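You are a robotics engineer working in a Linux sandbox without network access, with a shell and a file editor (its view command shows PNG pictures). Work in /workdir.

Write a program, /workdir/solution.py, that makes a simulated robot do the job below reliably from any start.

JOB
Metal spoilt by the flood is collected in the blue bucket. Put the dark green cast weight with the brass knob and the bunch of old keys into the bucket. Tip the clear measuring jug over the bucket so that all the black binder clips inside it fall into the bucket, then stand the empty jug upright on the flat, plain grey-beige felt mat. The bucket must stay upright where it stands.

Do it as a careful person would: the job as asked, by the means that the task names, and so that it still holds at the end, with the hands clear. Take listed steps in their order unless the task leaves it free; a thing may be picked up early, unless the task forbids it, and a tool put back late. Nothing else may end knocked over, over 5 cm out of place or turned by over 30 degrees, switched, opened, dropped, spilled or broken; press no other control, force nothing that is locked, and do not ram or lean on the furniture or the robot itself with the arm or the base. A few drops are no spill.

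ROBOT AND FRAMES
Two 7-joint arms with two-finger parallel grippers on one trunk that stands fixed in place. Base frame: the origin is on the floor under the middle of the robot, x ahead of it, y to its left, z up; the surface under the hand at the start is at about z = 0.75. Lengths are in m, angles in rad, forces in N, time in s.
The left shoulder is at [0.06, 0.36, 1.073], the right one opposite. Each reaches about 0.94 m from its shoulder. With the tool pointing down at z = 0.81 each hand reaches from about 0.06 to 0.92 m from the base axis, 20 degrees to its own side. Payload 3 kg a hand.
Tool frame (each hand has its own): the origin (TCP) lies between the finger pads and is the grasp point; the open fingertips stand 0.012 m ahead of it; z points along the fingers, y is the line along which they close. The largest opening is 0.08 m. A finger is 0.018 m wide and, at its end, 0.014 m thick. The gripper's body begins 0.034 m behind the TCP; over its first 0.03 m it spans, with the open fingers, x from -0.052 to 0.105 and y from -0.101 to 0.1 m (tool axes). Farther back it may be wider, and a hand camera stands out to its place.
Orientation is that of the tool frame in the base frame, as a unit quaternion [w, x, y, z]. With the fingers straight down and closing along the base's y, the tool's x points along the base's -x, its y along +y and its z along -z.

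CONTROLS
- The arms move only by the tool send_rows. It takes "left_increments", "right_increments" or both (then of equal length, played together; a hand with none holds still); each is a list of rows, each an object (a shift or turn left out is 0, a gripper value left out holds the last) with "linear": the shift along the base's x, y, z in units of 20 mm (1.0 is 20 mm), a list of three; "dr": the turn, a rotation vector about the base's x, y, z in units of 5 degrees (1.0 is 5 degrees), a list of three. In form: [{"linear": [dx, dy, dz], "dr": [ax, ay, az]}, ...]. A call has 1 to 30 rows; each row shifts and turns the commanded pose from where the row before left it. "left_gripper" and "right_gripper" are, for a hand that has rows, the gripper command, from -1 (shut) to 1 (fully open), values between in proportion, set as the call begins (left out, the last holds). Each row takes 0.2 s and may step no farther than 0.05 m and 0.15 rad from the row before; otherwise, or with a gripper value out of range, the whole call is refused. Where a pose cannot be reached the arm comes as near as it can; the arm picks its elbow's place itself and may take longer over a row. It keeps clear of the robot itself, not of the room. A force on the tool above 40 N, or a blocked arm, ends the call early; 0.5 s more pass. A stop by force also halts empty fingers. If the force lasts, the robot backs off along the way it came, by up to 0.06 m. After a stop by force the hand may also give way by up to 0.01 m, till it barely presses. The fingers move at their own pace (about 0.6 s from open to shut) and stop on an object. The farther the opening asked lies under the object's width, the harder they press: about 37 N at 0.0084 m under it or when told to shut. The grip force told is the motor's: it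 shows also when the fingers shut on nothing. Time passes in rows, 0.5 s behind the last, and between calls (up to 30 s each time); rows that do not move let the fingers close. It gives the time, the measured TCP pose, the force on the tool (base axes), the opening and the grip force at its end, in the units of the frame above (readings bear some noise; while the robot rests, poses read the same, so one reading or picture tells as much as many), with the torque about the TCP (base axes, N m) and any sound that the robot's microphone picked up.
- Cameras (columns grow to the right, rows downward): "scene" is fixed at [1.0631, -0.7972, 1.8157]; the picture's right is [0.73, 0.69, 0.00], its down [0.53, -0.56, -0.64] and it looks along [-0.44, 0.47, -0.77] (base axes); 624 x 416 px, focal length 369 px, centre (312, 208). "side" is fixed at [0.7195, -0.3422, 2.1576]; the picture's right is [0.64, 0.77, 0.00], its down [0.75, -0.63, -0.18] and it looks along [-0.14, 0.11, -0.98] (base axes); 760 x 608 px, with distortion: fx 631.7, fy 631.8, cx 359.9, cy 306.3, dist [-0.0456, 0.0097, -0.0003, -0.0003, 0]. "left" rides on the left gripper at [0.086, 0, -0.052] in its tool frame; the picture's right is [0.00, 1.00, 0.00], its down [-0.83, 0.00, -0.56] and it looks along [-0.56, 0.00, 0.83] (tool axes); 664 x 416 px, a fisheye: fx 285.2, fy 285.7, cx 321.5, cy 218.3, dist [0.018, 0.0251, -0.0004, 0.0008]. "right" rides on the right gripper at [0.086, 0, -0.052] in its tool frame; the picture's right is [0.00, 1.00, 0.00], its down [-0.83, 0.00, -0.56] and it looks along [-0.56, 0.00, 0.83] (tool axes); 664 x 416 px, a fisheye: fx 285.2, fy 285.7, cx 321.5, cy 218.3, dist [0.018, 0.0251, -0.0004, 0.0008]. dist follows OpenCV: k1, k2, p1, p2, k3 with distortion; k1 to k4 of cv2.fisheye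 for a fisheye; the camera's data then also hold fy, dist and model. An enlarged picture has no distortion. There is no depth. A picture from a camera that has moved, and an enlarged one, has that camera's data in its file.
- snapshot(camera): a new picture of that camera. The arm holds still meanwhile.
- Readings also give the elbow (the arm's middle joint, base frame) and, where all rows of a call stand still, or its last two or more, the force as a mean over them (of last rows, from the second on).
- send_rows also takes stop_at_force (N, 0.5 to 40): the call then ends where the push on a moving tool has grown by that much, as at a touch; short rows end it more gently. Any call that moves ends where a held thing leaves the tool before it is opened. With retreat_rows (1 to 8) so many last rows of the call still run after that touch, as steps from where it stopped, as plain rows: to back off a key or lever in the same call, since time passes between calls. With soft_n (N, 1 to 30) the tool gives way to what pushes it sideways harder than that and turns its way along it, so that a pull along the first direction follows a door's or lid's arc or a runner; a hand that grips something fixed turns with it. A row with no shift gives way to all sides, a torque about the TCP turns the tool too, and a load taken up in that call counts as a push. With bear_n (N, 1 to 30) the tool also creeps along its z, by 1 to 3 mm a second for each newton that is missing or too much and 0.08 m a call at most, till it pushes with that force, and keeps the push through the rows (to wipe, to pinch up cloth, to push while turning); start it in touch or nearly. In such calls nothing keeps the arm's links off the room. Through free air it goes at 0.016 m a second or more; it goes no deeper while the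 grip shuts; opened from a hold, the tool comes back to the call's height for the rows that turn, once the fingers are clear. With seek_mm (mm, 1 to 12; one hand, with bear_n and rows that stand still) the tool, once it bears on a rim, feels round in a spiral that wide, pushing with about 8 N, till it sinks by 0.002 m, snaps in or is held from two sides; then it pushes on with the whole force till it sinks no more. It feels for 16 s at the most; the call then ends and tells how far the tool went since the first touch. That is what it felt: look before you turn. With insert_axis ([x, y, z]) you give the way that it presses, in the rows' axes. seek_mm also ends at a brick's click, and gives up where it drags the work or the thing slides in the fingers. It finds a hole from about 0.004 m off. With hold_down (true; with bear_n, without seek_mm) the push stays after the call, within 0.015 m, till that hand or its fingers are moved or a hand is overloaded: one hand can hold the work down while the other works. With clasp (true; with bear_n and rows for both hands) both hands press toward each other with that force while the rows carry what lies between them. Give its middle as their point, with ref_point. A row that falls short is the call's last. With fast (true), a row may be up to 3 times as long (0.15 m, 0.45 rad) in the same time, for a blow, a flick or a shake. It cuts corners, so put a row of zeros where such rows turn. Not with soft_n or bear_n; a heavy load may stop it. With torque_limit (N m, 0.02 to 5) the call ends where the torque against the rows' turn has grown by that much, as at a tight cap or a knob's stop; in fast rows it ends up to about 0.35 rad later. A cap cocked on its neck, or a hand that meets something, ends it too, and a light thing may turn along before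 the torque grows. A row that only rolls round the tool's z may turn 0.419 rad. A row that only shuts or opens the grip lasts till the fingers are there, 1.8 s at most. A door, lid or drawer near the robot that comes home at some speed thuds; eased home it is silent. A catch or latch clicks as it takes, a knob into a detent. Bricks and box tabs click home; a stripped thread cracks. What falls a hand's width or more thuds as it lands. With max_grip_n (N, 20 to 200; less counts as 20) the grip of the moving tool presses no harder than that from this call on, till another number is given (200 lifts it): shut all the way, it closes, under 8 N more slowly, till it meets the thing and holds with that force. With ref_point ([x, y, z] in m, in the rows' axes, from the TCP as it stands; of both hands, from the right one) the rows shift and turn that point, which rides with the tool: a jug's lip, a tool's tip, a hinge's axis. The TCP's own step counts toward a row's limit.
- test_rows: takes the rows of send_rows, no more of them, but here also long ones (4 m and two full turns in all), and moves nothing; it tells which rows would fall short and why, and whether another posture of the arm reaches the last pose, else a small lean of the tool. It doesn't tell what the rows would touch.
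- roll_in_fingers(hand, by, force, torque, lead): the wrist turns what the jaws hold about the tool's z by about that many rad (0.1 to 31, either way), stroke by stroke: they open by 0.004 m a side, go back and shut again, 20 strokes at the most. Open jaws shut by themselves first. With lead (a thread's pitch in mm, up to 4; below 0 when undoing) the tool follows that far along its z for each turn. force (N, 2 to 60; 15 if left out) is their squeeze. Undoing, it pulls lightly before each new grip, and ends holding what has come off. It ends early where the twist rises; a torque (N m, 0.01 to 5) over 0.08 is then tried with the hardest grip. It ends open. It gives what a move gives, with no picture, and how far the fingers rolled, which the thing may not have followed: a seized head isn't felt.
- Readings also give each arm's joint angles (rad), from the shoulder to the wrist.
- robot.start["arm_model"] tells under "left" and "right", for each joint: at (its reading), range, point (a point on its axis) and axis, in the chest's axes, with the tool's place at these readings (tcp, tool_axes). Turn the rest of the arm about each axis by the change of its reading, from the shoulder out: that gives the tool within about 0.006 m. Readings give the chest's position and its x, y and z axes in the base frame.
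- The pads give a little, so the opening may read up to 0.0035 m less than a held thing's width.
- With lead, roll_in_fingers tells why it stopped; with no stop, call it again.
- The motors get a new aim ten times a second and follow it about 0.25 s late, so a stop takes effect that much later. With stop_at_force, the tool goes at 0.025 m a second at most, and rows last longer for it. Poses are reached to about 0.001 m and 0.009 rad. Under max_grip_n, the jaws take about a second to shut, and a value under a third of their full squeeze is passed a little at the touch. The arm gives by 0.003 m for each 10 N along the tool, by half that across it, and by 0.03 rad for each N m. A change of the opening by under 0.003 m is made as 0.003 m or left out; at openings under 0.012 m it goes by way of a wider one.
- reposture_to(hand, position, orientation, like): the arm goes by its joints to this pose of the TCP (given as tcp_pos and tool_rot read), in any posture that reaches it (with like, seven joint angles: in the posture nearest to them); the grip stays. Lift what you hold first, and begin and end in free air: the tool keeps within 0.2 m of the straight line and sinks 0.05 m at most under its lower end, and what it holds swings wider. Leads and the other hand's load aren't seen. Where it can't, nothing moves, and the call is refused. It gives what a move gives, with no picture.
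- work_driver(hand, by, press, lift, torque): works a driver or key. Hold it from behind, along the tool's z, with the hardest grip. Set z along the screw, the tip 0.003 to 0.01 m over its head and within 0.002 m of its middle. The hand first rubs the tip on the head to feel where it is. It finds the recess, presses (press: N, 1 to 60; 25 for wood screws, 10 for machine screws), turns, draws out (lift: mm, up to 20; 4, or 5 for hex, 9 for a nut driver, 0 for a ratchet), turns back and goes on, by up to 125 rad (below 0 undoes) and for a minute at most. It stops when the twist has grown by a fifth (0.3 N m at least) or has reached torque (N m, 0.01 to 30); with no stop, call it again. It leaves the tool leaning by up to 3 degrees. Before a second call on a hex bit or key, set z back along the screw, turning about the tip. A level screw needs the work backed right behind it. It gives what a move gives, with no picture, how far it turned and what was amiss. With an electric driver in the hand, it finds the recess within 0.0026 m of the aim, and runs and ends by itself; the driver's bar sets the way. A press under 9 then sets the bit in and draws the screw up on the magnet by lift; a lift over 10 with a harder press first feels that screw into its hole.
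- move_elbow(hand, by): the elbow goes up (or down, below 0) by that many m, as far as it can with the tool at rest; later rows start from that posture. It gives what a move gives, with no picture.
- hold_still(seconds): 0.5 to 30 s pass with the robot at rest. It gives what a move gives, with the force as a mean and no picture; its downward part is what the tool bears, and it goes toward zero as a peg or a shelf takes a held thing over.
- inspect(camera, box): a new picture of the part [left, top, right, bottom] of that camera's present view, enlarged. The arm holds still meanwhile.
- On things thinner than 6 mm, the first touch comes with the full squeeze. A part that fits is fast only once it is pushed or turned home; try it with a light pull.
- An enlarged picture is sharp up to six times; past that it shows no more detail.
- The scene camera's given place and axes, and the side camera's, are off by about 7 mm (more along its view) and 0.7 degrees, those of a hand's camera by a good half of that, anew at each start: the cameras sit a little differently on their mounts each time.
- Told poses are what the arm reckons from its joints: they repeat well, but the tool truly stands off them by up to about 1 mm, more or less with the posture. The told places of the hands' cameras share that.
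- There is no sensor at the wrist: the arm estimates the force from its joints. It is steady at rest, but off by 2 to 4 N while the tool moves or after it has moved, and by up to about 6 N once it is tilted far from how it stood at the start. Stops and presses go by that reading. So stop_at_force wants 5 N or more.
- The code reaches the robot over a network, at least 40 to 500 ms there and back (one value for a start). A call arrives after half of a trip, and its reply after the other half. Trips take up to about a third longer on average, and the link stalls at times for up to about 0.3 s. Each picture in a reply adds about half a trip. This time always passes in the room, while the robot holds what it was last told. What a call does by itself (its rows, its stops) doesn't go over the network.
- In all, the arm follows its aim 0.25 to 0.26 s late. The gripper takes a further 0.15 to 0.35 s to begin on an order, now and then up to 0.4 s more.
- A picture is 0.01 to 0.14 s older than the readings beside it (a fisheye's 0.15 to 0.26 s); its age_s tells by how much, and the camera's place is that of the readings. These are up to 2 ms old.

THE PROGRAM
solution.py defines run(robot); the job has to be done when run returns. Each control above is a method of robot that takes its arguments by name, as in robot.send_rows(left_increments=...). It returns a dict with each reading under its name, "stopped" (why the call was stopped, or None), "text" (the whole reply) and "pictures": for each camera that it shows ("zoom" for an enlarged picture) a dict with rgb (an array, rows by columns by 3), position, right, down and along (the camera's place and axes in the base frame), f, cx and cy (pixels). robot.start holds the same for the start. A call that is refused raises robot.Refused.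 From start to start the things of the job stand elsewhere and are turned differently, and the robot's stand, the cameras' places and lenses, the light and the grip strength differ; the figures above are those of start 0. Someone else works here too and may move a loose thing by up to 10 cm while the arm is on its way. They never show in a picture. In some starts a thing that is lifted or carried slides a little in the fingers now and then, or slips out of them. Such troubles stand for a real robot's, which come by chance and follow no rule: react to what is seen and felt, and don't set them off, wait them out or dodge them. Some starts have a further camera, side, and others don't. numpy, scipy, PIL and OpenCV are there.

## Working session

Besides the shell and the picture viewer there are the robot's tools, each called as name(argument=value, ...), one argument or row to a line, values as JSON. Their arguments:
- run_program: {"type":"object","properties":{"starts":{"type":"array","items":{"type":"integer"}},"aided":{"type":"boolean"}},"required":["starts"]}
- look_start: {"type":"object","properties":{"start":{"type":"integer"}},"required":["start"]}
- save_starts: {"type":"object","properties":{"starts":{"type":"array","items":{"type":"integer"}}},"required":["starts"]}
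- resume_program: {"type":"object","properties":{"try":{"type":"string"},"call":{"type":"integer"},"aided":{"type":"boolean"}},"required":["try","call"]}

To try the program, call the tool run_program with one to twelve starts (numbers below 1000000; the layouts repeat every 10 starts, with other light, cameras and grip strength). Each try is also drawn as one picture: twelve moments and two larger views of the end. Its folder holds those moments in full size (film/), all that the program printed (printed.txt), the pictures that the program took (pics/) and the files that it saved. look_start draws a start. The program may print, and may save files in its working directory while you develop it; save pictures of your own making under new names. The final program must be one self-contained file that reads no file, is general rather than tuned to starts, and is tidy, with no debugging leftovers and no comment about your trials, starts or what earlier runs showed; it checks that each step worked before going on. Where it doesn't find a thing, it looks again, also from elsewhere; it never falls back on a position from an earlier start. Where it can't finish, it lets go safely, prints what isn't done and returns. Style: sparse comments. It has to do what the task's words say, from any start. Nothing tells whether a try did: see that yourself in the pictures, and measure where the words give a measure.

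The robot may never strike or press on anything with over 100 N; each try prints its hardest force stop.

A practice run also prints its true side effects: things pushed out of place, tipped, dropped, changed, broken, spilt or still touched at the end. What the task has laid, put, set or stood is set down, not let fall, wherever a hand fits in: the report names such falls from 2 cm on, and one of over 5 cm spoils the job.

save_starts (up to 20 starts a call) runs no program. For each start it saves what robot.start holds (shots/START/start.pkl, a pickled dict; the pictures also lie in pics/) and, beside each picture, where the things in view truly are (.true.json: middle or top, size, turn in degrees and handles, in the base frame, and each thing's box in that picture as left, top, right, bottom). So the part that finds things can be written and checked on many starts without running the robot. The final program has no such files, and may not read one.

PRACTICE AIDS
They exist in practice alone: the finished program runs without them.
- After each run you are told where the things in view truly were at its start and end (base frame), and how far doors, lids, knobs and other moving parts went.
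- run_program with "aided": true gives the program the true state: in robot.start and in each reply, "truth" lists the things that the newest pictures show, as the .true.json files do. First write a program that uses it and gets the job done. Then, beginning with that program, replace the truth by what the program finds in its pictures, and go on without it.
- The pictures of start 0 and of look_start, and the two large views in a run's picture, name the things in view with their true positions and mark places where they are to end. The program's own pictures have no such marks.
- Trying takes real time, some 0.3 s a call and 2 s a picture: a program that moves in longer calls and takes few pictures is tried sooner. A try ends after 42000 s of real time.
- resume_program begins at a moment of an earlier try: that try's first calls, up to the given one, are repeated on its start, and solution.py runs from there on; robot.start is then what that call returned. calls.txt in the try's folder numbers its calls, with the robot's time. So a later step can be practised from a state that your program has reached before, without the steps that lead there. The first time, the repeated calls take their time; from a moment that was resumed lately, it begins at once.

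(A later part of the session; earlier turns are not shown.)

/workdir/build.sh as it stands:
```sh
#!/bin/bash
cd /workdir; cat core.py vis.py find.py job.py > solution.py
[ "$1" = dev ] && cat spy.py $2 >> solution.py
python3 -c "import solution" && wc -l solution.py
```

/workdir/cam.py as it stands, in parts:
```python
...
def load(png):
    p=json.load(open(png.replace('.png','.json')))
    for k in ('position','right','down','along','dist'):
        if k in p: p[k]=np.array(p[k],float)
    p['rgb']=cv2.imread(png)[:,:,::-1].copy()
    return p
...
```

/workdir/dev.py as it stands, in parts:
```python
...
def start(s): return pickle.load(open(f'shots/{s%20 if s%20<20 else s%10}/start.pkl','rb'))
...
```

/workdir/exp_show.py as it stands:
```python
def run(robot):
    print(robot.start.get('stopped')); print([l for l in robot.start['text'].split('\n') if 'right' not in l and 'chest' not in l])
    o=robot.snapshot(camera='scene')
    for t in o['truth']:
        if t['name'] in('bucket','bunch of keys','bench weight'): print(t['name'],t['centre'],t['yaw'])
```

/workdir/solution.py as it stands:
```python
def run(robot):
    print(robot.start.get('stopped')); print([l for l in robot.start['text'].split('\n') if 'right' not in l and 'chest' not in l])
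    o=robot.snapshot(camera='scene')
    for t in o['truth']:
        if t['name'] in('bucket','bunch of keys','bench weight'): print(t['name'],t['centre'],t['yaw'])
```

resume_program(
  try="031_start2717",
  call=140,
  aided=true,
)

```text
start 2717: the program ran to its end; ended at 238 s after 1 calls; force stops 0; side effects: water jug tipped; eraser was pushed out of place; picture: runs/032_start2717/film.png
truly, at the start (base frame, m): bench weight middle [0.582, 0.324, 0.777], turned 74.0 degrees; bucket middle [0.632, 0.029, 0.882], turned 1.0 degrees; bunch of keys middle [0.822, 0.45, 0.753], turned -137.0 degrees; measuring jug middle [0.645, -0.23, 0.822], turned -180.0 degrees; binder clip middle [0.677, -0.23, 0.762], turned -90.0 degrees; binder clip middle [0.654, -0.23, 0.778], turned -90.0 degrees; pressing felt middle [0.595, -0.629, 0.752], turned 106.0 degrees; bucket handle middle [0.635, -0.104, 0.988], turned to 93.0 degrees (shut 93.0, open -93.0)
truly, at the end (base frame, m): bench weight middle [0.628, 0.037, 0.781], turned 75.0 degrees; bucket middle [0.632, 0.029, 0.882], turned 1.0 degrees; bunch of keys middle [0.557, 0.036, 0.757], turned -69.0 degrees; measuring jug middle [0.8, -0.354, 0.048], turned -51.0 degrees; binder clip middle [0.699, -0.003, 0.756], turned 7.0 degrees; binder clip middle [0.684, 0.082, 0.756], turned -132.0 degrees; pressing felt middle [0.595, -0.629, 0.752], turned 106.0 degrees; wet hardback cover middle [0.838, -0.85, 0.779], turned to -0.0 degrees (shut 0.0, open 178.0); wet hardback middle [0.835, -0.85, 0.763], turned 0.0 degrees
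truly, parts that move: bucket handle turns from 93 (shut) to -93 (open) degrees: 93 at the start, 93 to 93 on the way, 93 at the end; wet hardback cover turns from 0 (shut) to 178 (open) degrees: -0 at the start, -0 to -0 on the way, -0 at the end
None
['time_s: 237.5', 'left_tcp_pos: [0.5997, 0.3855, 1.3452]', 'left_tool_rot: [0.001, 0.001, 1.0, 0.001]', 'left_force: [0.4, 1.3, -1.7]', 'left_moment: [-0.16, 0.06, -0.08]', 'left_gripper_width: 0.0799', 'left_finger_force: 0.1', 'left_joint angles: [0.757, 0.066, -0.85, 1.297, 0.049, 1.799, -0.082]', 'left_elbow: [0.1571, 0.3529, 1.3851]', 'heard: thud']
bench weight [0.628, 0.037, 0.781] 75.0
bucket [0.632, 0.029, 0.882] 1.0
bunch of keys [0.557, 0.036, 0.757] -69.0
```

```bash
cd /workdir && cat > exp_show2.py <<'E'
def run(robot):
    print(robot.start.get('stopped')); print([l for l in robot.start['text'].split('\n') if 'left' not in l and 'chest' not in l])
    for cam in ('scene','right','side'):
        o=robot.snapshot(camera=cam)
        for t in o['truth']:
            if 'jug' in t['name']: print(t)
E
cp exp_show2.py solution.py
```

```text
(no output)
```

resume_program(
  try="031_start2717",
  call=138,
  aided=true,
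)

```text
start 2717: the program ran to its end; ended at 233 s after 3 calls; force stops 0; side effects: eraser was pushed out of place; water jug is still touched; picture: runs/033_start2717/film.png
truly, at the start (base frame, m): bench weight middle [0.582, 0.324, 0.777], turned 74.0 degrees; bucket middle [0.632, 0.029, 0.882], turned 1.0 degrees; bunch of keys middle [0.822, 0.45, 0.753], turned -137.0 degrees; measuring jug middle [0.645, -0.23, 0.822], turned -180.0 degrees; binder clip middle [0.677, -0.23, 0.762], turned -90.0 degrees; binder clip middle [0.654, -0.23, 0.778], turned -90.0 degrees; pressing felt middle [0.595, -0.629, 0.752], turned 106.0 degrees; bucket handle middle [0.635, -0.104, 0.988], turned to 93.0 degrees (shut 93.0, open -93.0)
truly, at the end (base frame, m): bench weight middle [0.628, 0.037, 0.781], turned 75.0 degrees; bucket middle [0.632, 0.029, 0.882], turned 1.0 degrees; bunch of keys middle [0.557, 0.036, 0.757], turned -69.0 degrees; measuring jug middle [0.684, 0.019, 1.166], turned -179.0 degrees; binder clip middle [0.699, -0.003, 0.756], turned 7.0 degrees; binder clip middle [0.684, 0.082, 0.756], turned -132.0 degrees; pressing felt middle [0.595, -0.629, 0.752], turned 106.0 degrees; bucket handle middle [0.634, -0.104, 0.988], turned to 93.0 degrees (shut 93.0, open -93.0)
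truly, parts that move: bucket handle turns from 93 (shut) to -93 (open) degrees: 93 at the start, 93 to 93 on the way, 93 at the end
None
['time_s: 232.0', 'right_tcp_pos: [0.6256, 0.0152, 1.2243]', 'right_tool_rot: [0.063, 0.067, 0.703, 0.705]', 'right_force: [-1.2, -0.9, 0.4]', 'right_moment: [-0.04, -0.08, -0.54]', 'right_gripper_width: 0.0097', 'right_finger_force: 26.7', 'right_joint angles: [0.234, 0.101, 0.161, 1.962, 1.857, 1.063, -0.564]', 'right_elbow: [0.167, -0.321, 1.379]', "right joints allow a turn about the tool's z of: [2.618, -2.967]"]
{'name': 'measuring jug', 'centre': [0.684, 0.018, 1.166], 'size': [0.173, 0.12, 0.145], 'yaw': -180.0, 'tilt': 3, 'foot_top_z': [1.088, 1.243], 'handles': [[0.603, 0.017, 1.17]]}
{'name': 'measuring jug', 'centre': [0.684, 0.018, 1.166], 'size': [0.173, 0.12, 0.145], 'yaw': -180.0, 'tilt': 3, 'foot_top_z': [1.088, 1.243], 'handles': [[0.603, 0.017, 1.17]]}
{'name': 'measuring jug', 'centre': [0.684, 0.019, 1.166], 'size': [0.173, 0.12, 0.145], 'yaw': -179.0, 'tilt': 3, 'foot_top_z': [1.088, 1.244], 'handles': [[0.603, 0.017, 1.17]]}
```

resume_program(
  try="031_start2717",
  call=139,
  aided=true,
)

```text
start 2717: the program ran to its end; ended at 237 s after 3 calls; force stops 0; side effects: eraser was pushed out of place; water jug is still touched; picture: runs/034_start2717/film.png
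truly, at the start (base frame, m): bench weight middle [0.582, 0.324, 0.777], turned 74.0 degrees; bucket middle [0.632, 0.029, 0.882], turned 1.0 degrees; bunch of keys middle [0.822, 0.45, 0.753], turned -137.0 degrees; measuring jug middle [0.645, -0.23, 0.822], turned -180.0 degrees; binder clip middle [0.677, -0.23, 0.762], turned -90.0 degrees; binder clip middle [0.654, -0.23, 0.778], turned -90.0 degrees; pressing felt middle [0.595, -0.629, 0.752], turned 106.0 degrees; bucket handle middle [0.635, -0.104, 0.988], turned to 93.0 degrees (shut 93.0, open -93.0)
truly, at the end (base frame, m): bench weight middle [0.628, 0.037, 0.781], turned 75.0 degrees; bucket middle [0.632, 0.029, 0.882], turned 1.0 degrees; bunch of keys middle [0.557, 0.036, 0.757], turned -69.0 degrees; measuring jug middle [0.582, -0.625, 1.167], turned 158.0 degrees; binder clip middle [0.699, -0.003, 0.756], turned 7.0 degrees; binder clip middle [0.684, 0.082, 0.756], turned -132.0 degrees; pressing felt middle [0.595, -0.629, 0.752], turned 106.0 degrees
truly, parts that move: bucket handle turns from 93 (shut) to -93 (open) degrees: 93 at the start, 93 to 93 on the way, 93 at the end
None
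['time_s: 235.9', 'right_tcp_pos: [0.5265, -0.6062, 1.2263]', 'right_tool_rot: [0.199, 0.198, 0.678, 0.679]', 'right_force: [-0.8, -1.0, -1.0]', 'right_moment: [0.08, -0.31, -0.37]', 'right_gripper_width: 0.0097', 'right_finger_force: 26.7', 'right_joint angles: [-0.38, 0.073, -0.555, 2.011, 1.424, 1.908, -0.536]', 'right_elbow: [0.13, -0.435, 1.383]', "right joints allow a turn about the tool's z of: [2.618, -2.967]"]
{'name': 'measuring jug', 'centre': [0.581, -0.626, 1.168], 'size': [0.173, 0.12, 0.145], 'yaw': 158.0, 'tilt': 3, 'foot_top_z': [1.09, 1.246], 'handles': [[0.506, -0.596, 1.171]]}
{'name': 'measuring jug', 'centre': [0.582, -0.625, 1.167], 'size': [0.173, 0.12, 0.145], 'yaw': 158.0, 'tilt': 3, 'foot_top_z': [1.09, 1.245], 'handles': [[0.507, -0.595, 1.171]]}
{'name': 'measuring jug', 'centre': [0.582, -0.625, 1.167], 'size': [0.173, 0.12, 0.145], 'yaw': 158.0, 'tilt': 3, 'foot_top_z': [1.09, 1.245], 'handles': [[0.507, -0.595, 1.171]]}
```

```bash
cd /workdir && head -5 solution.py && ls runs | tail -4 && ls runs/032_start2717 runs/032_start2717/*
```

```text
def run(robot):
    print(robot.start.get('stopped')); print([l for l in robot.start['text'].split('\n') if 'left' not in l and 'chest' not in l])
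    for cam in ('scene','right','side'):
        o=robot.snapshot(camera=cam)
        for t in o['truth']:
031_start2919
032_start2717
033_start2717
034_start2717
runs/032_start2717/calls.txt
runs/032_start2717/film.png
runs/032_start2717/printed.txt
runs/032_start2717/solution.py

runs/032_start2717:
calls.txt
film
film.png
pics
printed.txt
solution.py

runs/032_start2717/film:
00_0s.png
01_19s.png
02_37s.png
03_54s.png
04_76s.png
05_93s.png
06_113s.png
07_138s.png
08_167s.png
09_188s.png
10_224s.png
11_238s.png

runs/032_start2717/pics:
171_scene.json
171_scene.png
```

resume_program(
  try="031_start2717",
  call=140,
  aided=true,
)

```text
start 2717: the program ran to its end; ended at 238 s after 3 calls; force stops 0; side effects: water jug tipped; eraser was pushed out of place; picture: runs/035_start2717/film.png
truly, at the start (base frame, m): bench weight middle [0.582, 0.324, 0.777], turned 74.0 degrees; bucket middle [0.632, 0.029, 0.882], turned 1.0 degrees; bunch of keys middle [0.822, 0.45, 0.753], turned -137.0 degrees; measuring jug middle [0.645, -0.23, 0.822], turned -180.0 degrees; binder clip middle [0.677, -0.23, 0.762], turned -90.0 degrees; binder clip middle [0.654, -0.23, 0.778], turned -90.0 degrees; pressing felt middle [0.595, -0.629, 0.752], turned 106.0 degrees; bucket handle middle [0.635, -0.104, 0.988], turned to 93.0 degrees (shut 93.0, open -93.0)
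truly, at the end (base frame, m): bench weight middle [0.628, 0.037, 0.781], turned 75.0 degrees; bucket middle [0.632, 0.029, 0.882], turned 1.0 degrees; bunch of keys middle [0.557, 0.036, 0.757], turned -69.0 degrees; measuring jug middle [0.8, -0.354, 0.048], turned -51.0 degrees; binder clip middle [0.699, -0.003, 0.756], turned 7.0 degrees; binder clip middle [0.684, 0.082, 0.756], turned -132.0 degrees; pressing felt middle [0.595, -0.629, 0.752], turned 106.0 degrees; wet hardback cover middle [0.838, -0.85, 0.779], turned to -0.0 degrees (shut 0.0, open 178.0); wet hardback middle [0.835, -0.85, 0.763], turned 0.0 degrees
truly, parts that move: bucket handle turns from 93 (shut) to -93 (open) degrees: 93 at the start, 93 to 93 on the way, 93 at the end; wet hardback cover turns from 0 (shut) to 178 (open) degrees: -0 at the start, -0 to -0 on the way, -0 at the end
None
['time_s: 237.5', 'right_tcp_pos: [0.5267, -0.6066, 0.9474]', 'right_tool_rot: [0.202, 0.198, 0.679, 0.678]', 'right_force: [-1.0, -1.3, 3.0]', 'right_moment: [-0.09, -0.18, -0.27]', 'right_gripper_width: 0.0', 'right_finger_force: 20.8', 'right_joint angles: [-0.478, 0.59, -0.463, 2.035, 1.442, 1.936, -1.068]', 'right_elbow: [0.253, -0.502, 1.295]', "right joints allow a turn about the tool's z of: [3.142, -2.443]", 'heard: thud']
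{'name': 'measuring jug', 'centre': [0.8, -0.354, 0.048], 'size': [0.173, 0.12, 0.145], 'yaw': -51.0, 'tilt': 86, 'foot_top_z': [-0.049, 0.146], 'handles': [[0.85, -0.406, 0.013]]}
{'name': 'measuring jug', 'centre': [0.8, -0.354, 0.048], 'size': [0.173, 0.12, 0.145], 'yaw': -51.0, 'tilt': 86, 'foot_top_z': [-0.049, 0.146], 'handles': [[0.85, -0.406, 0.013]]}
{'name': 'measuring jug', 'centre': [0.8, -0.354, 0.048], 'size': [0.173, 0.12, 0.145], 'yaw': -51.0, 'tilt': 86, 'foot_top_z': [-0.049, 0.146], 'handles': [[0.85, -0.406, 0.013]]}
```

```bash
cd /workdir && cat > solution.py <<'E'
def run(robot):
    keep=('time_s','right_tcp_pos','right_force','right_moment','right_gripper_width','right_finger_force','heard')
    for i in range(8):
        r=robot.send_rows(right_increments=[{'linear':[0,0,-1.74]}])
        print(r['stopped'],[l for l in r['text'].split('\n') if l.startswith(keep)])
        o=robot.snapshot(camera='scene')
        for t in o['truth']:
            if 'jug' in t['name']: print('   ',t['centre'],t['yaw'],t['tilt'])
E
```

```text
(no output)
```

resume_program(
  try="031_start2717",
  call=139,
  aided=true,
)

```text
start 2717: the program ran to its end; ended at 245 s after 16 calls; force stops 0; side effects: eraser was pushed out of place; water jug is still touched; picture: runs/036_start2717/film.png
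truly, at the start (base frame, m): bench weight middle [0.582, 0.324, 0.777], turned 74.0 degrees; bucket middle [0.632, 0.029, 0.882], turned 1.0 degrees; bunch of keys middle [0.822, 0.45, 0.753], turned -137.0 degrees; measuring jug middle [0.645, -0.23, 0.822], turned -180.0 degrees; binder clip middle [0.677, -0.23, 0.762], turned -90.0 degrees; binder clip middle [0.654, -0.23, 0.778], turned -90.0 degrees; pressing felt middle [0.595, -0.629, 0.752], turned 106.0 degrees; bucket handle middle [0.635, -0.104, 0.988], turned to 93.0 degrees (shut 93.0, open -93.0)
truly, at the end (base frame, m): bench weight middle [0.628, 0.037, 0.781], turned 75.0 degrees; bucket middle [0.632, 0.029, 0.882], turned 1.0 degrees; bunch of keys middle [0.557, 0.036, 0.757], turned -69.0 degrees; measuring jug middle [0.581, -0.624, 0.889], turned 158.0 degrees; binder clip middle [0.699, -0.003, 0.756], turned 7.0 degrees; binder clip middle [0.684, 0.082, 0.756], turned -132.0 degrees; pressing felt middle [0.595, -0.629, 0.752], turned 106.0 degrees; wet hardback cover middle [0.838, -0.85, 0.779], turned to -0.0 degrees (shut 0.0, open 178.0); wet hardback middle [0.835, -0.85, 0.763], turned 0.0 degrees
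truly, parts that move: bucket handle turns from 93 (shut) to -93 (open) degrees: 93 at the start, 93 to 93 on the way, 93 at the end; wet hardback cover turns from 0 (shut) to 178 (open) degrees: -0 at the start, -0 to -0 on the way, -0 at the end
None ['time_s: 236.7', 'right_tcp_pos: [0.526, -0.6049, 1.1911]', 'right_force: [-0.9, -0.2, 0.1]', 'right_moment: [-0.02, -0.12, -0.52]', 'right_gripper_width: 0.0097', 'right_finger_force: 27.1']
    [0.582, -0.625, 1.133] 158.0 3
None ['time_s: 237.9', 'right_tcp_pos: [0.5266, -0.6049, 1.1566]', 'right_force: [-2.1, -2.0, 1.1]', 'right_moment: [0.01, -0.15, -0.4]', 'right_gripper_width: 0.0097', 'right_finger_force: 27.6']
    [0.582, -0.624, 1.098] 158.0 3
None ['time_s: 239.2', 'right_tcp_pos: [0.5267, -0.6048, 1.1219]', 'right_force: [-1.7, -1.5, 1.5]', 'right_moment: [-0.05, -0.11, -0.51]', 'right_gripper_width: 0.0097', 'right_finger_force: 27.6']
    [0.582, -0.625, 1.063] 158.0 3
None ['time_s: 240.3', 'right_tcp_pos: [0.5261, -0.6054, 1.0876]', 'right_force: [-2.5, -1.2, 0.8]', 'right_moment: [0.15, -0.1, -0.51]', 'right_gripper_width: 0.0097', 'right_finger_force: 26.4']
    [0.582, -0.625, 1.029] 158.0 3
None ['time_s: 241.4', 'right_tcp_pos: [0.5264, -0.6053, 1.0524]', 'right_force: [-2.6, -1.7, 0.7]', 'right_moment: [0.07, -0.13, -0.54]', 'right_gripper_width: 0.0097', 'right_finger_force: 27.1']
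    [0.582, -0.625, 0.993] 158.0 3
None ['time_s: 242.5', 'right_tcp_pos: [0.5262, -0.6053, 1.0171]', 'right_force: [-1.5, -0.5, 0.3]', 'right_moment: [-0.17, -0.27, -0.57]', 'right_gripper_width: 0.0097', 'right_finger_force: 27.2']
    [0.582, -0.625, 0.958] 158.0 3
None ['time_s: 243.6', 'right_tcp_pos: [0.526, -0.6052, 0.9829]', 'right_force: [-2.0, -1.8, 0.6]', 'right_moment: [0.17, -0.06, -0.5]', 'right_gripper_width: 0.0097', 'right_finger_force: 27.2']
    [0.582, -0.624, 0.924] 158.0 3
None ['time_s: 244.8', 'right_tcp_pos: [0.5263, -0.6051, 0.9478]', 'right_force: [-1.1, -2.0, 1.4]', 'right_moment: [-0.18, -0.15, -0.36]', 'right_gripper_width: 0.0097', 'right_finger_force: 27.1']
    [0.582, -0.625, 0.889] 158.0 3
```

```bash
cd /workdir && cat > solution.py <<'E'
def run(robot):
    keep=('time_s','right_tcp_pos','right_force','right_moment','right_gripper_width','right_finger_force','heard')
    print([l for l in robot.start['text'].split('\n') if l.startswith(keep)])
    for i in range(1):
        r=robot.send_rows(right_increments=[{'linear':[0,0,-1.99]}]*7)
        print(r['stopped'],[l for l in r['text'].split('\n') if l.startswith(keep)])
        o=robot.snapshot(camera='scene')
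        for t in o['truth']:
            if 'jug' in t['name']: print('   ',t['centre'],t['yaw'],t['tilt'])
E
cat runs/035_start2717/calls.txt | tail -5; cat runs/036_start2717/calls.txt | sed -n 137,143p
```

```text
139 235.1 s send_rows
140 237.5 s send_rows
141 237.7 s snapshot
142 237.9 s snapshot
143 238.2 s snapshot
137 225.9 s send_rows
138 232.0 s send_rows
139 235.9 s send_rows
140 236.7 s send_rows
141 236.9 s snapshot
142 237.9 s send_rows
143 238.2 s snapshot
```

resume_program(
  try="031_start2717",
  call=139,
  aided=true,
)

```text
start 2717: the program ran to its end; ended at 238 s after 2 calls; force stops 0; side effects: water jug tipped; eraser was pushed out of place; picture: runs/037_start2717/film.png
truly, at the start (base frame, m): bench weight middle [0.582, 0.324, 0.777], turned 74.0 degrees; bucket middle [0.632, 0.029, 0.882], turned 1.0 degrees; bunch of keys middle [0.822, 0.45, 0.753], turned -137.0 degrees; measuring jug middle [0.645, -0.23, 0.822], turned -180.0 degrees; binder clip middle [0.677, -0.23, 0.762], turned -90.0 degrees; binder clip middle [0.654, -0.23, 0.778], turned -90.0 degrees; pressing felt middle [0.595, -0.629, 0.752], turned 106.0 degrees; bucket handle middle [0.635, -0.104, 0.988], turned to 93.0 degrees (shut 93.0, open -93.0)
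truly, at the end (base frame, m): bench weight middle [0.628, 0.037, 0.781], turned 75.0 degrees; bucket middle [0.632, 0.029, 0.882], turned 1.0 degrees; bunch of keys middle [0.557, 0.036, 0.757], turned -69.0 degrees; measuring jug middle [-0.057, -0.875, 0.048], turned -76.0 degrees; binder clip middle [0.699, -0.003, 0.756], turned 7.0 degrees; binder clip middle [0.684, 0.082, 0.756], turned -132.0 degrees; pressing felt middle [0.595, -0.629, 0.752], turned 106.0 degrees; bucket handle middle [0.634, -0.104, 0.988], turned to 93.0 degrees (shut 93.0, open -93.0)
truly, parts that move: bucket handle turns from 93 (shut) to -93 (open) degrees: 93 at the start, 93 to 93 on the way, 93 at the end
['time_s: 235.2', 'right_tcp_pos: [0.5475, -0.4745, 1.2257]', 'right_force: [-1.3, -1.4, 1.1]', 'right_moment: [0.24, -0.29, -0.46]', 'right_gripper_width: 0.0', 'right_finger_force: 20.8', 'heard: thud']
None ['time_s: 237.3', 'right_tcp_pos: [0.5471, -0.4747, 0.9465]', 'right_force: [-2.3, -2.2, 1.7]', 'right_moment: [0.03, -0.34, -0.56]', 'right_gripper_width: 0.0', 'right_finger_force: 21.2', 'heard: thud, thud']
    [-0.057, -0.875, 0.048] -76.0 86
```

View /workdir/runs/035_start2717/film.png

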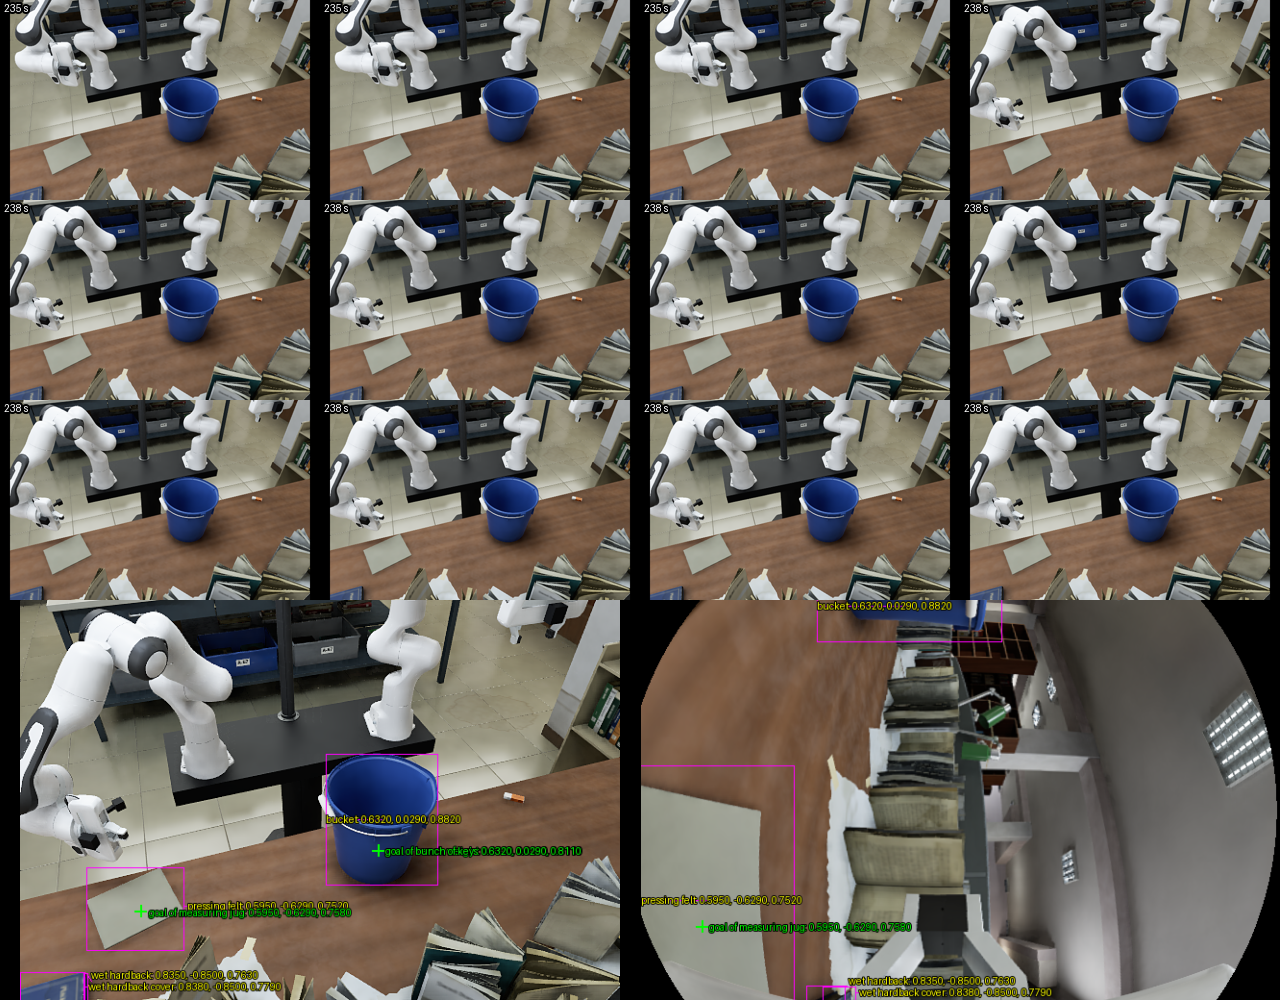

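```bash
cd /workdir && ./build.sh; sed -n 30,92p runs/031_start2717/calls.txt | tr '\n' ';'; cat mont.py | head -30; cat spy.py; cat exp_swing.py; cat ev.sh
```

```text
811 solution.py
30 53.6 s inspect;31 54.6 s send_rows;32 54.7 s snapshot;33 55.0 s inspect;34 58.6 s send_rows;35 59.8 s send_rows;36 60.0 s snapshot;37 64.1 s send_rows;38 64.2 s snapshot;39 64.7 s inspect;40 68.6 s send_rows;41 68.8 s snapshot;42 69.2 s inspect;43 71.5 s send_rows;44 73.0 s send_rows;45 73.2 s snapshot;46 76.0 s send_rows;47 80.4 s send_rows;48 82.2 s send_rows;49 83.3 s send_rows;50 84.2 s send_rows;51 85.1 s send_rows;52 87.9 s send_rows;53 89.6 s send_rows;54 90.5 s send_rows;55 92.8 s send_rows;56 93.0 s snapshot;57 93.2 s inspect;58 96.8 s send_rows;59 98.8 s reposture_to;60 101.3 s send_rows;61 101.5 s snapshot;62 105.6 s send_rows;63 105.7 s snapshot;64 106.1 s inspect;65 110.0 s send_rows;66 110.2 s snapshot;67 110.6 s inspect;68 113.0 s send_rows;69 114.6 s send_rows;70 114.7 s snapshot;71 117.6 s send_rows;72 121.9 s send_rows;73 123.9 s send_rows;74 125.0 s send_rows;75 125.9 s send_rows;76 127.9 s send_rows;77 129.6 s send_rows;78 131.3 s send_rows;79 132.1 s send_rows;80 134.4 s send_rows;81 134.6 s snapshot;82 134.8 s inspect;83 138.4 s send_rows;84 140.9 s send_rows;85 141.0 s snapshot;86 144.2 s send_rows;87 145.5 s send_rows;88 145.6 s snapshot;89 149.6 s send_rows;90 149.8 s snapshot;91 150.2 s inspect;92 153.9 s send_rows;import sys,cv2,numpy as np
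def mont(files,out,cols,scale=1.0,labels=None):
    ims=[cv2.imread(f) if isinstance(f,str) else f for f in files]
    ims=[cv2.resize(i,None,fx=scale,fy=scale,interpolation=cv2.INTER_AREA if scale<1 else cv2.INTER_CUBIC) for i in ims]
    H=max(i.shape[0] for i in ims);W=max(i.shape[1] for i in ims)
    rows=(len(ims)+cols-1)//cols
    M=np.zeros((H*rows,W*cols,3),np.uint8)
    for k,i in enumerate(ims):
        r,c=divmod(k,cols);M[r*H:r*H+i.shape[0],c*W:c*W+i.shape[1]]=i
        l=labels[k] if labels else (files[k][-28:] if isinstance(files[k],str) else str(k))
        cv2.putText(M,l,(c*W+4,r*H+14),cv2.FONT_HERSHEY_SIMPLEX,0.45,(0,255,255),1)
    cv2.imwrite(out,M)
if __name__=='__main__':
    mont(sys.argv[4:],sys.argv[1],int(sys.argv[2]),float(sys.argv[3]))


# ---- dev logger ----
import pickle, traceback, time
LOG=[]; EV=[]; ST={'truth':{}, 't':0}
def say(*a,loud=False):
    line='%4.0f '%ST['t']+' '.join(str(x) for x in a); EV.append(line)
    if loud: print(line)
class Spy:
    def __init__(s,r): s.r=r; s.start=r.start; s.Refused=r.Refused; s.note(r.start,'start')
    def note(s,o,name):
        ST['t']=o.get('time_s',ST['t'])
        for t in o.get('truth',[]):
            if t['name'] in('bench weight','bunch of keys','measuring jug','bucket','pressing felt'):
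                old=ST['truth'].get(t['name'])
                if old and name!='start' and norm(np.subtract(old['centre'],t['centre']))>.006 and t['centre'][2]<(.84 if t['name']!='bucket' else 2) and abs(old['centre'][2]-t['centre'][2])<.004:
                    say('  moved',t['name'],old['centre'][:2],old['yaw'],'->',t['centre'][:2],t['yaw'],'L',o.get('left_tcp_pos'),'R',o.get('right_tcp_pos'))
                ST['truth'][t['name']]=t
        extra=[x for x in o.get('text','').split('\n') if 'heard' in x or 'leant' in x]
        if (o.get('stopped') and 'as was asked' not in o['stopped']) or extra: say('  !',o.get('stopped'),extra,'L',o.get('left_tcp_pos'),'R',o.get('right_tcp_pos'))
    def __getattr__(s,name):
        def f(**kw):
            o=getattr(s.r,name)(**kw); s.note(o,name)
            if name=='reposture_to': say('  reposture',kw['hand'],o[kw['hand']+'_joint angles'])
            return o
        return f
_vi=View.__init__
def vi(s,picture,tool,opening=.08):
    _vi(s,picture,tool,opening); s.n=len(LOG); LOG.append(dict(pic=picture,rot=tool,width=opening,truth=list(ST['truth'].values()),calls=[],t=ST['t']))
View.__init__=vi
def wrap(name,thing=None):
    f=globals()[name]
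    def g(view,*a):
        r=f(view,*a); LOG[view.n]['calls'].append((name,a)); t=ST['truth'].get(thing); txt=r
        if isinstance(r,Seen):
            txt='%s y%.0f s%.2f%s'%(r.point[:2].round(3),r.yaw,r.score,'' if r.upright else ' LYING')
            if t: txt+=' err %s'%((r.point[:2]-tc(t))*1000).round(0)
        say('   #%d'%view.n,name,a[1:] if thing else '',txt); return r
    globals()[name]=g
def tc(t):
    return np.array(t['centre'][:2])-(.015*about('z',t['yaw'])[:2,0] if 'jug' in t['name'] else 0)
NAMES={'find_bucket':'bucket','find_weight':'bench weight','find_keys':'bunch of keys','find_jug':'measuring jug','find_jug_floor':'measuring jug','find_mat':'pressing felt'}
for n,t in NAMES.items(): wrap(n,t); globals()[n].thing=t
for n in ('find_back','dark_area','bucket_contents'): wrap(n)
def method(name,show):
    f=getattr(Job,name)
    def g(s,*a,**k):
        t0=time.process_time(); r=f(s,*a,**k); say(name,show(s,r,*a),'(cpu %.1f)'%(time.process_time()-t0)); return r
    setattr(Job,name,g)
def lean(R): return 'yaw%.0f lean%.0f'%(np.degrees(np.arctan2(R[1,1],R[0,1]))-90,np.degrees(np.arccos(-R[2,2].clip(-1,1))))
def sm(s,r,arm,find,seen):
    t=ST['truth'].get(find.thing)
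    return r[1], r[0] and (r[0].point[:2].round(4), t and ('ERR',((r[0].point[:2]-tc(t))*1000).round(1),'dyaw %.0f'%((r[0].yaw-t['yaw']+90)%180-90),'tilt',t['tilt'],'r %.3f'%norm(r[0].point[:2]-s.bench.bucket)))
method('measure',sm)
method('plan_pick',lambda s,r,*a: r and (lean(r[0][-1][1]),'r %.3f'%norm(r[0][-1][0][:2]-s.bench.bucket),'back %.2f'%a[0].back,len(r[0]),'skew %.0f'%((r[2].yaw-a[0].yaw+90)%180-90),'DRAG' if r[3] else ''))
method('pick',lambda s,r,*a:(r,s.left.width))
method('plan_lowering',lambda s,r:r and (lean(r[1][1]),r[1][0].round(3)))
method('deliver',lambda s,r:r)
method('hook_jug',lambda s,r,*a:(r,s.right.width))
method('plan_pour',lambda s,r:r and (np.degrees(norm(turn_between(r[0][1],r[-1][1]))).round(),r[-1][0].round(3),r[-1][1][:,2].round(2)))
method('pour',lambda s,r:(r,s.right.width))
method('stand_jug',lambda s,r,*a:ST['truth'].get('measuring jug',{}).get('tilt'))
JOB=[]
_ji=Job.__init__
def ji(s,r): _ji(s,r); JOB.append(s)
Job.__init__=ji
_mv=Arm.move
def mv(s,*p,**k):
    g0=None
    if p and JOB:
        S=s.sweep(list(p)); 
        if S is not None: g0=S[-7:]
    r=_mv(s,*p,**k)
    if g0 is not None and r:
        g1=s.sweep([(s.pos,s.rot)])
        if g1 is not None:
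            B=Bench(JOB[0].bench.bucket,9); d=norm(g1[-7:][2,:3]-g0[2,:3])
            if d>.008 or B.gap(g1,True)<.005: say('  posture',s.side,'off %.3f'%d,'gap %.3f -> %.3f'%(B.gap(g0,True),B.gap(g1,True)),s.pos,s.joints)
    if k.get('opening')==0: say('  grip',s.side,s.width,s.pos)
    elif not r: say('  short',s.side,s.pos,'for',p and p[-1][0].round(3),(s.stopped or '')[-40:],s.joints)
    return r
Arm.move=mv
_run=run
def run(robot):
    try: _run(Spy(robot))
    except Exception: print(traceback.format_exc()[-700:])
    finally:
        pickle.dump(LOG,open('log.pkl','wb')); open('events.txt','w').write('\n'.join(EV).replace('np.float64','').replace('array','')+'\n')

def jt(tag,job):
    a=job.right; t=ST['truth']['measuring jug']; 
    axis=tc(t); d=a.pos[:2]-axis; h=about('z',t['yaw'])[:2,:2]
    print('%-8s tcp %s w %.4f | jug %s yaw %.0f tilt %s | tcp in jug (out,side) %s z %.4f'%(tag,a.pos,a.width,t['centre'],t['yaw'],t['tilt'],(d@h).round(4),a.pos[2]-.755))
_hook=Job.hook_jug
def hook(s,jug):
    r=_hook(s,jug)
    if r:
        w=np.random.default_rng().choice([.014,.018,.022])
        s.right.move(opening=w); s.right.move(); s.right.move(opening=0); s.right.view(); jt('swung %.3f'%w,s)
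    return r
Job.hook_jug=hook
Job.collect=lambda s,*a: True
_lj=Job.lower_jug
def lj(s,*a):
    r=_lj(s,*a); s.right.view(); jt('down %.0f'%r,s); return r
Job.lower_jug=lj
#!/bin/bash
# compact view of events: ev.sh RUN [pattern]
for d in /workdir/runs/$1_start*; do echo == ${d##*/}; grep -E "${2:-moved|!|short|False|None|LYING}" $d/events.txt | grep -v "short right.*row's line" | grep -v "thud, thud" | grep -v "short left.*measured one" | sed 's/; the commanded pose is now the measured one//; s/ R \[0.44.*//; s/(cpu 0..)//; s/stopped in row//' | cut -c1-${3:-170}; done
```

```bash
cd /workdir && P=runs/031_start2717/pics; python3 mont.py m_eraser.png 3 0.65 $P/045_left.png $P/055_left.png $P/076_left.png $P/087_left.png $P/105_left.png $P/108_left.png $P/111_left.png $P/119_left.png $P/138_left.png; for n in 055 069 087 100 119; do python3 -c "import json;print($n if 0 else '$n',json.load(open('$P/${n}_left.json'))['position'])" 2>/dev/null || python3 -c "import json;print('$n',json.load(open('$P/${n}_left.json'))['position'])"; done
```

```text
055 [0.7595, 0.3902, 0.8713]
069 [0.5715, 0.035, 1.2561]
087 [0.7605, 0.389, 0.8728]
100 [0.572, 0.0328, 1.2558]
119 [0.5913, 0.6163, 0.8737]
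```

View /workdir/m_eraser.png

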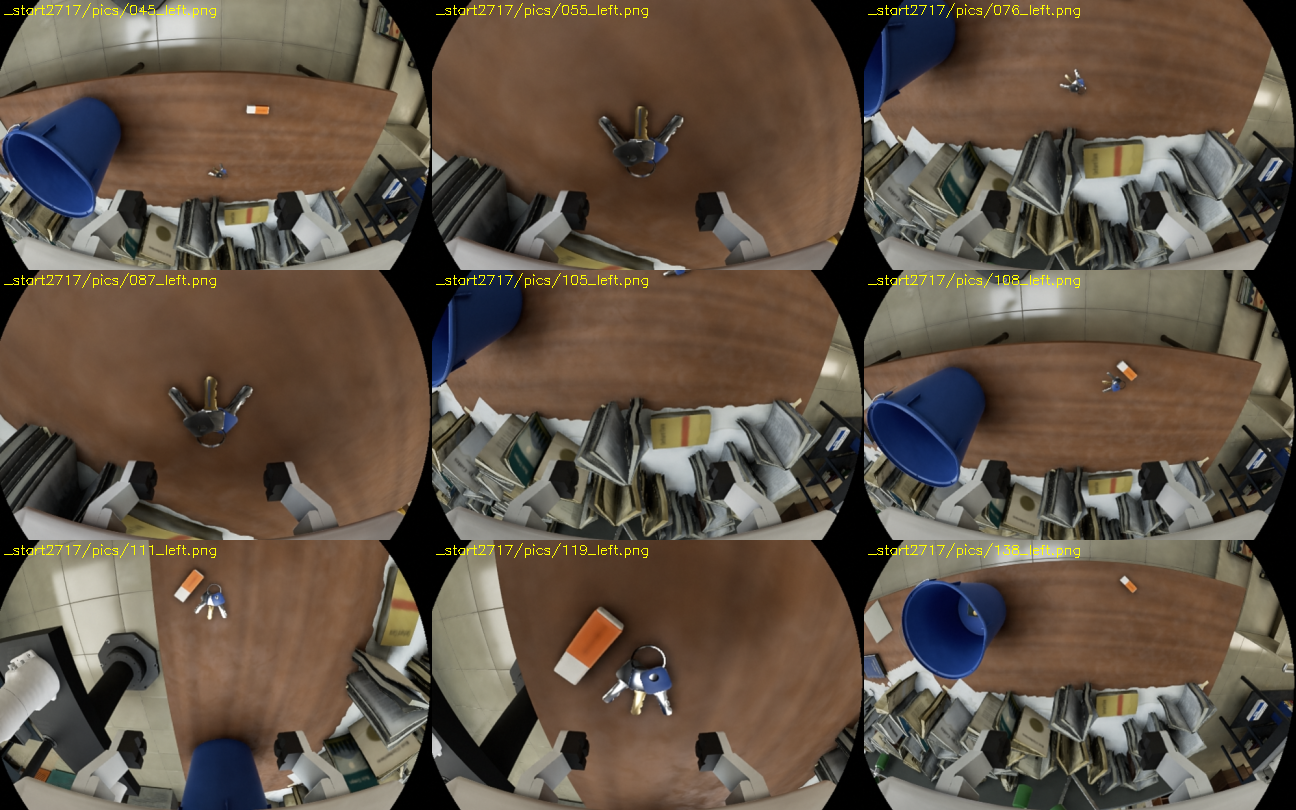

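```bash
cd /workdir && cp exp_show.py solution.py
```

```text
(no output)
```

resume_program(
  try="031_start2717",
  call=77,
  aided=true,
)

```text
start 2717: the program ran to its end; ended at 130 s after 1 calls; force stops 0; side effects: eraser was pushed out of place; picture: runs/038_start2717/film.png
truly, at the start (base frame, m): bench weight middle [0.582, 0.324, 0.777], turned 74.0 degrees; bucket middle [0.632, 0.029, 0.882], turned 1.0 degrees; bunch of keys middle [0.822, 0.45, 0.753], turned -137.0 degrees; measuring jug middle [0.645, -0.23, 0.822], turned -180.0 degrees; binder clip middle [0.677, -0.23, 0.762], turned -90.0 degrees; binder clip middle [0.654, -0.23, 0.778], turned -90.0 degrees; pressing felt middle [0.595, -0.629, 0.752], turned 106.0 degrees; bucket handle middle [0.635, -0.104, 0.988], turned to 93.0 degrees (shut 93.0, open -93.0)
truly, at the end (base frame, m): bench weight middle [0.628, 0.037, 0.781], turned 74.0 degrees; bucket middle [0.632, 0.029, 0.882], turned 1.0 degrees; bunch of keys middle [0.595, 0.53, 0.753], turned -97.0 degrees; measuring jug middle [0.645, -0.23, 0.822], turned -180.0 degrees; binder clip middle [0.677, -0.23, 0.762], turned -90.0 degrees; binder clip middle [0.654, -0.23, 0.778], turned -90.0 degrees; pressing felt middle [0.595, -0.629, 0.752], turned 106.0 degrees; bucket handle middle [0.634, -0.104, 0.988], turned to 93.0 degrees (shut 93.0, open -93.0); eraser middle [0.553, 0.562, 0.756], turned -130.0 degrees
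truly, parts that move: bucket handle turns from 93 (shut) to -93 (open) degrees: 93 at the start, 93 to 93 on the way, 93 at the end
None
['time_s: 129.6', 'left_tcp_pos: [0.564, 0.2759, 1.092]', 'left_tool_rot: [0.002, -0.385, 0.923, 0.002]', 'left_force: [0.7, 0.5, -1.3]', 'left_moment: [0.06, 0.03, 0.0]', 'left_gripper_width: 0.0', 'left_finger_force: 18.9', 'left_joint angles: [0.532, -0.134, -0.353, 2.161, -0.058, 1.107, 1.0]', 'left_elbow: [0.1041, 0.3669, 1.3971]', "left joints allow a turn about the tool's z of: [4.712, -1.047]"]
bench weight [0.628, 0.037, 0.781] 74.0
bucket [0.632, 0.029, 0.882] 1.0
bunch of keys [0.595, 0.53, 0.753] -97.0
```

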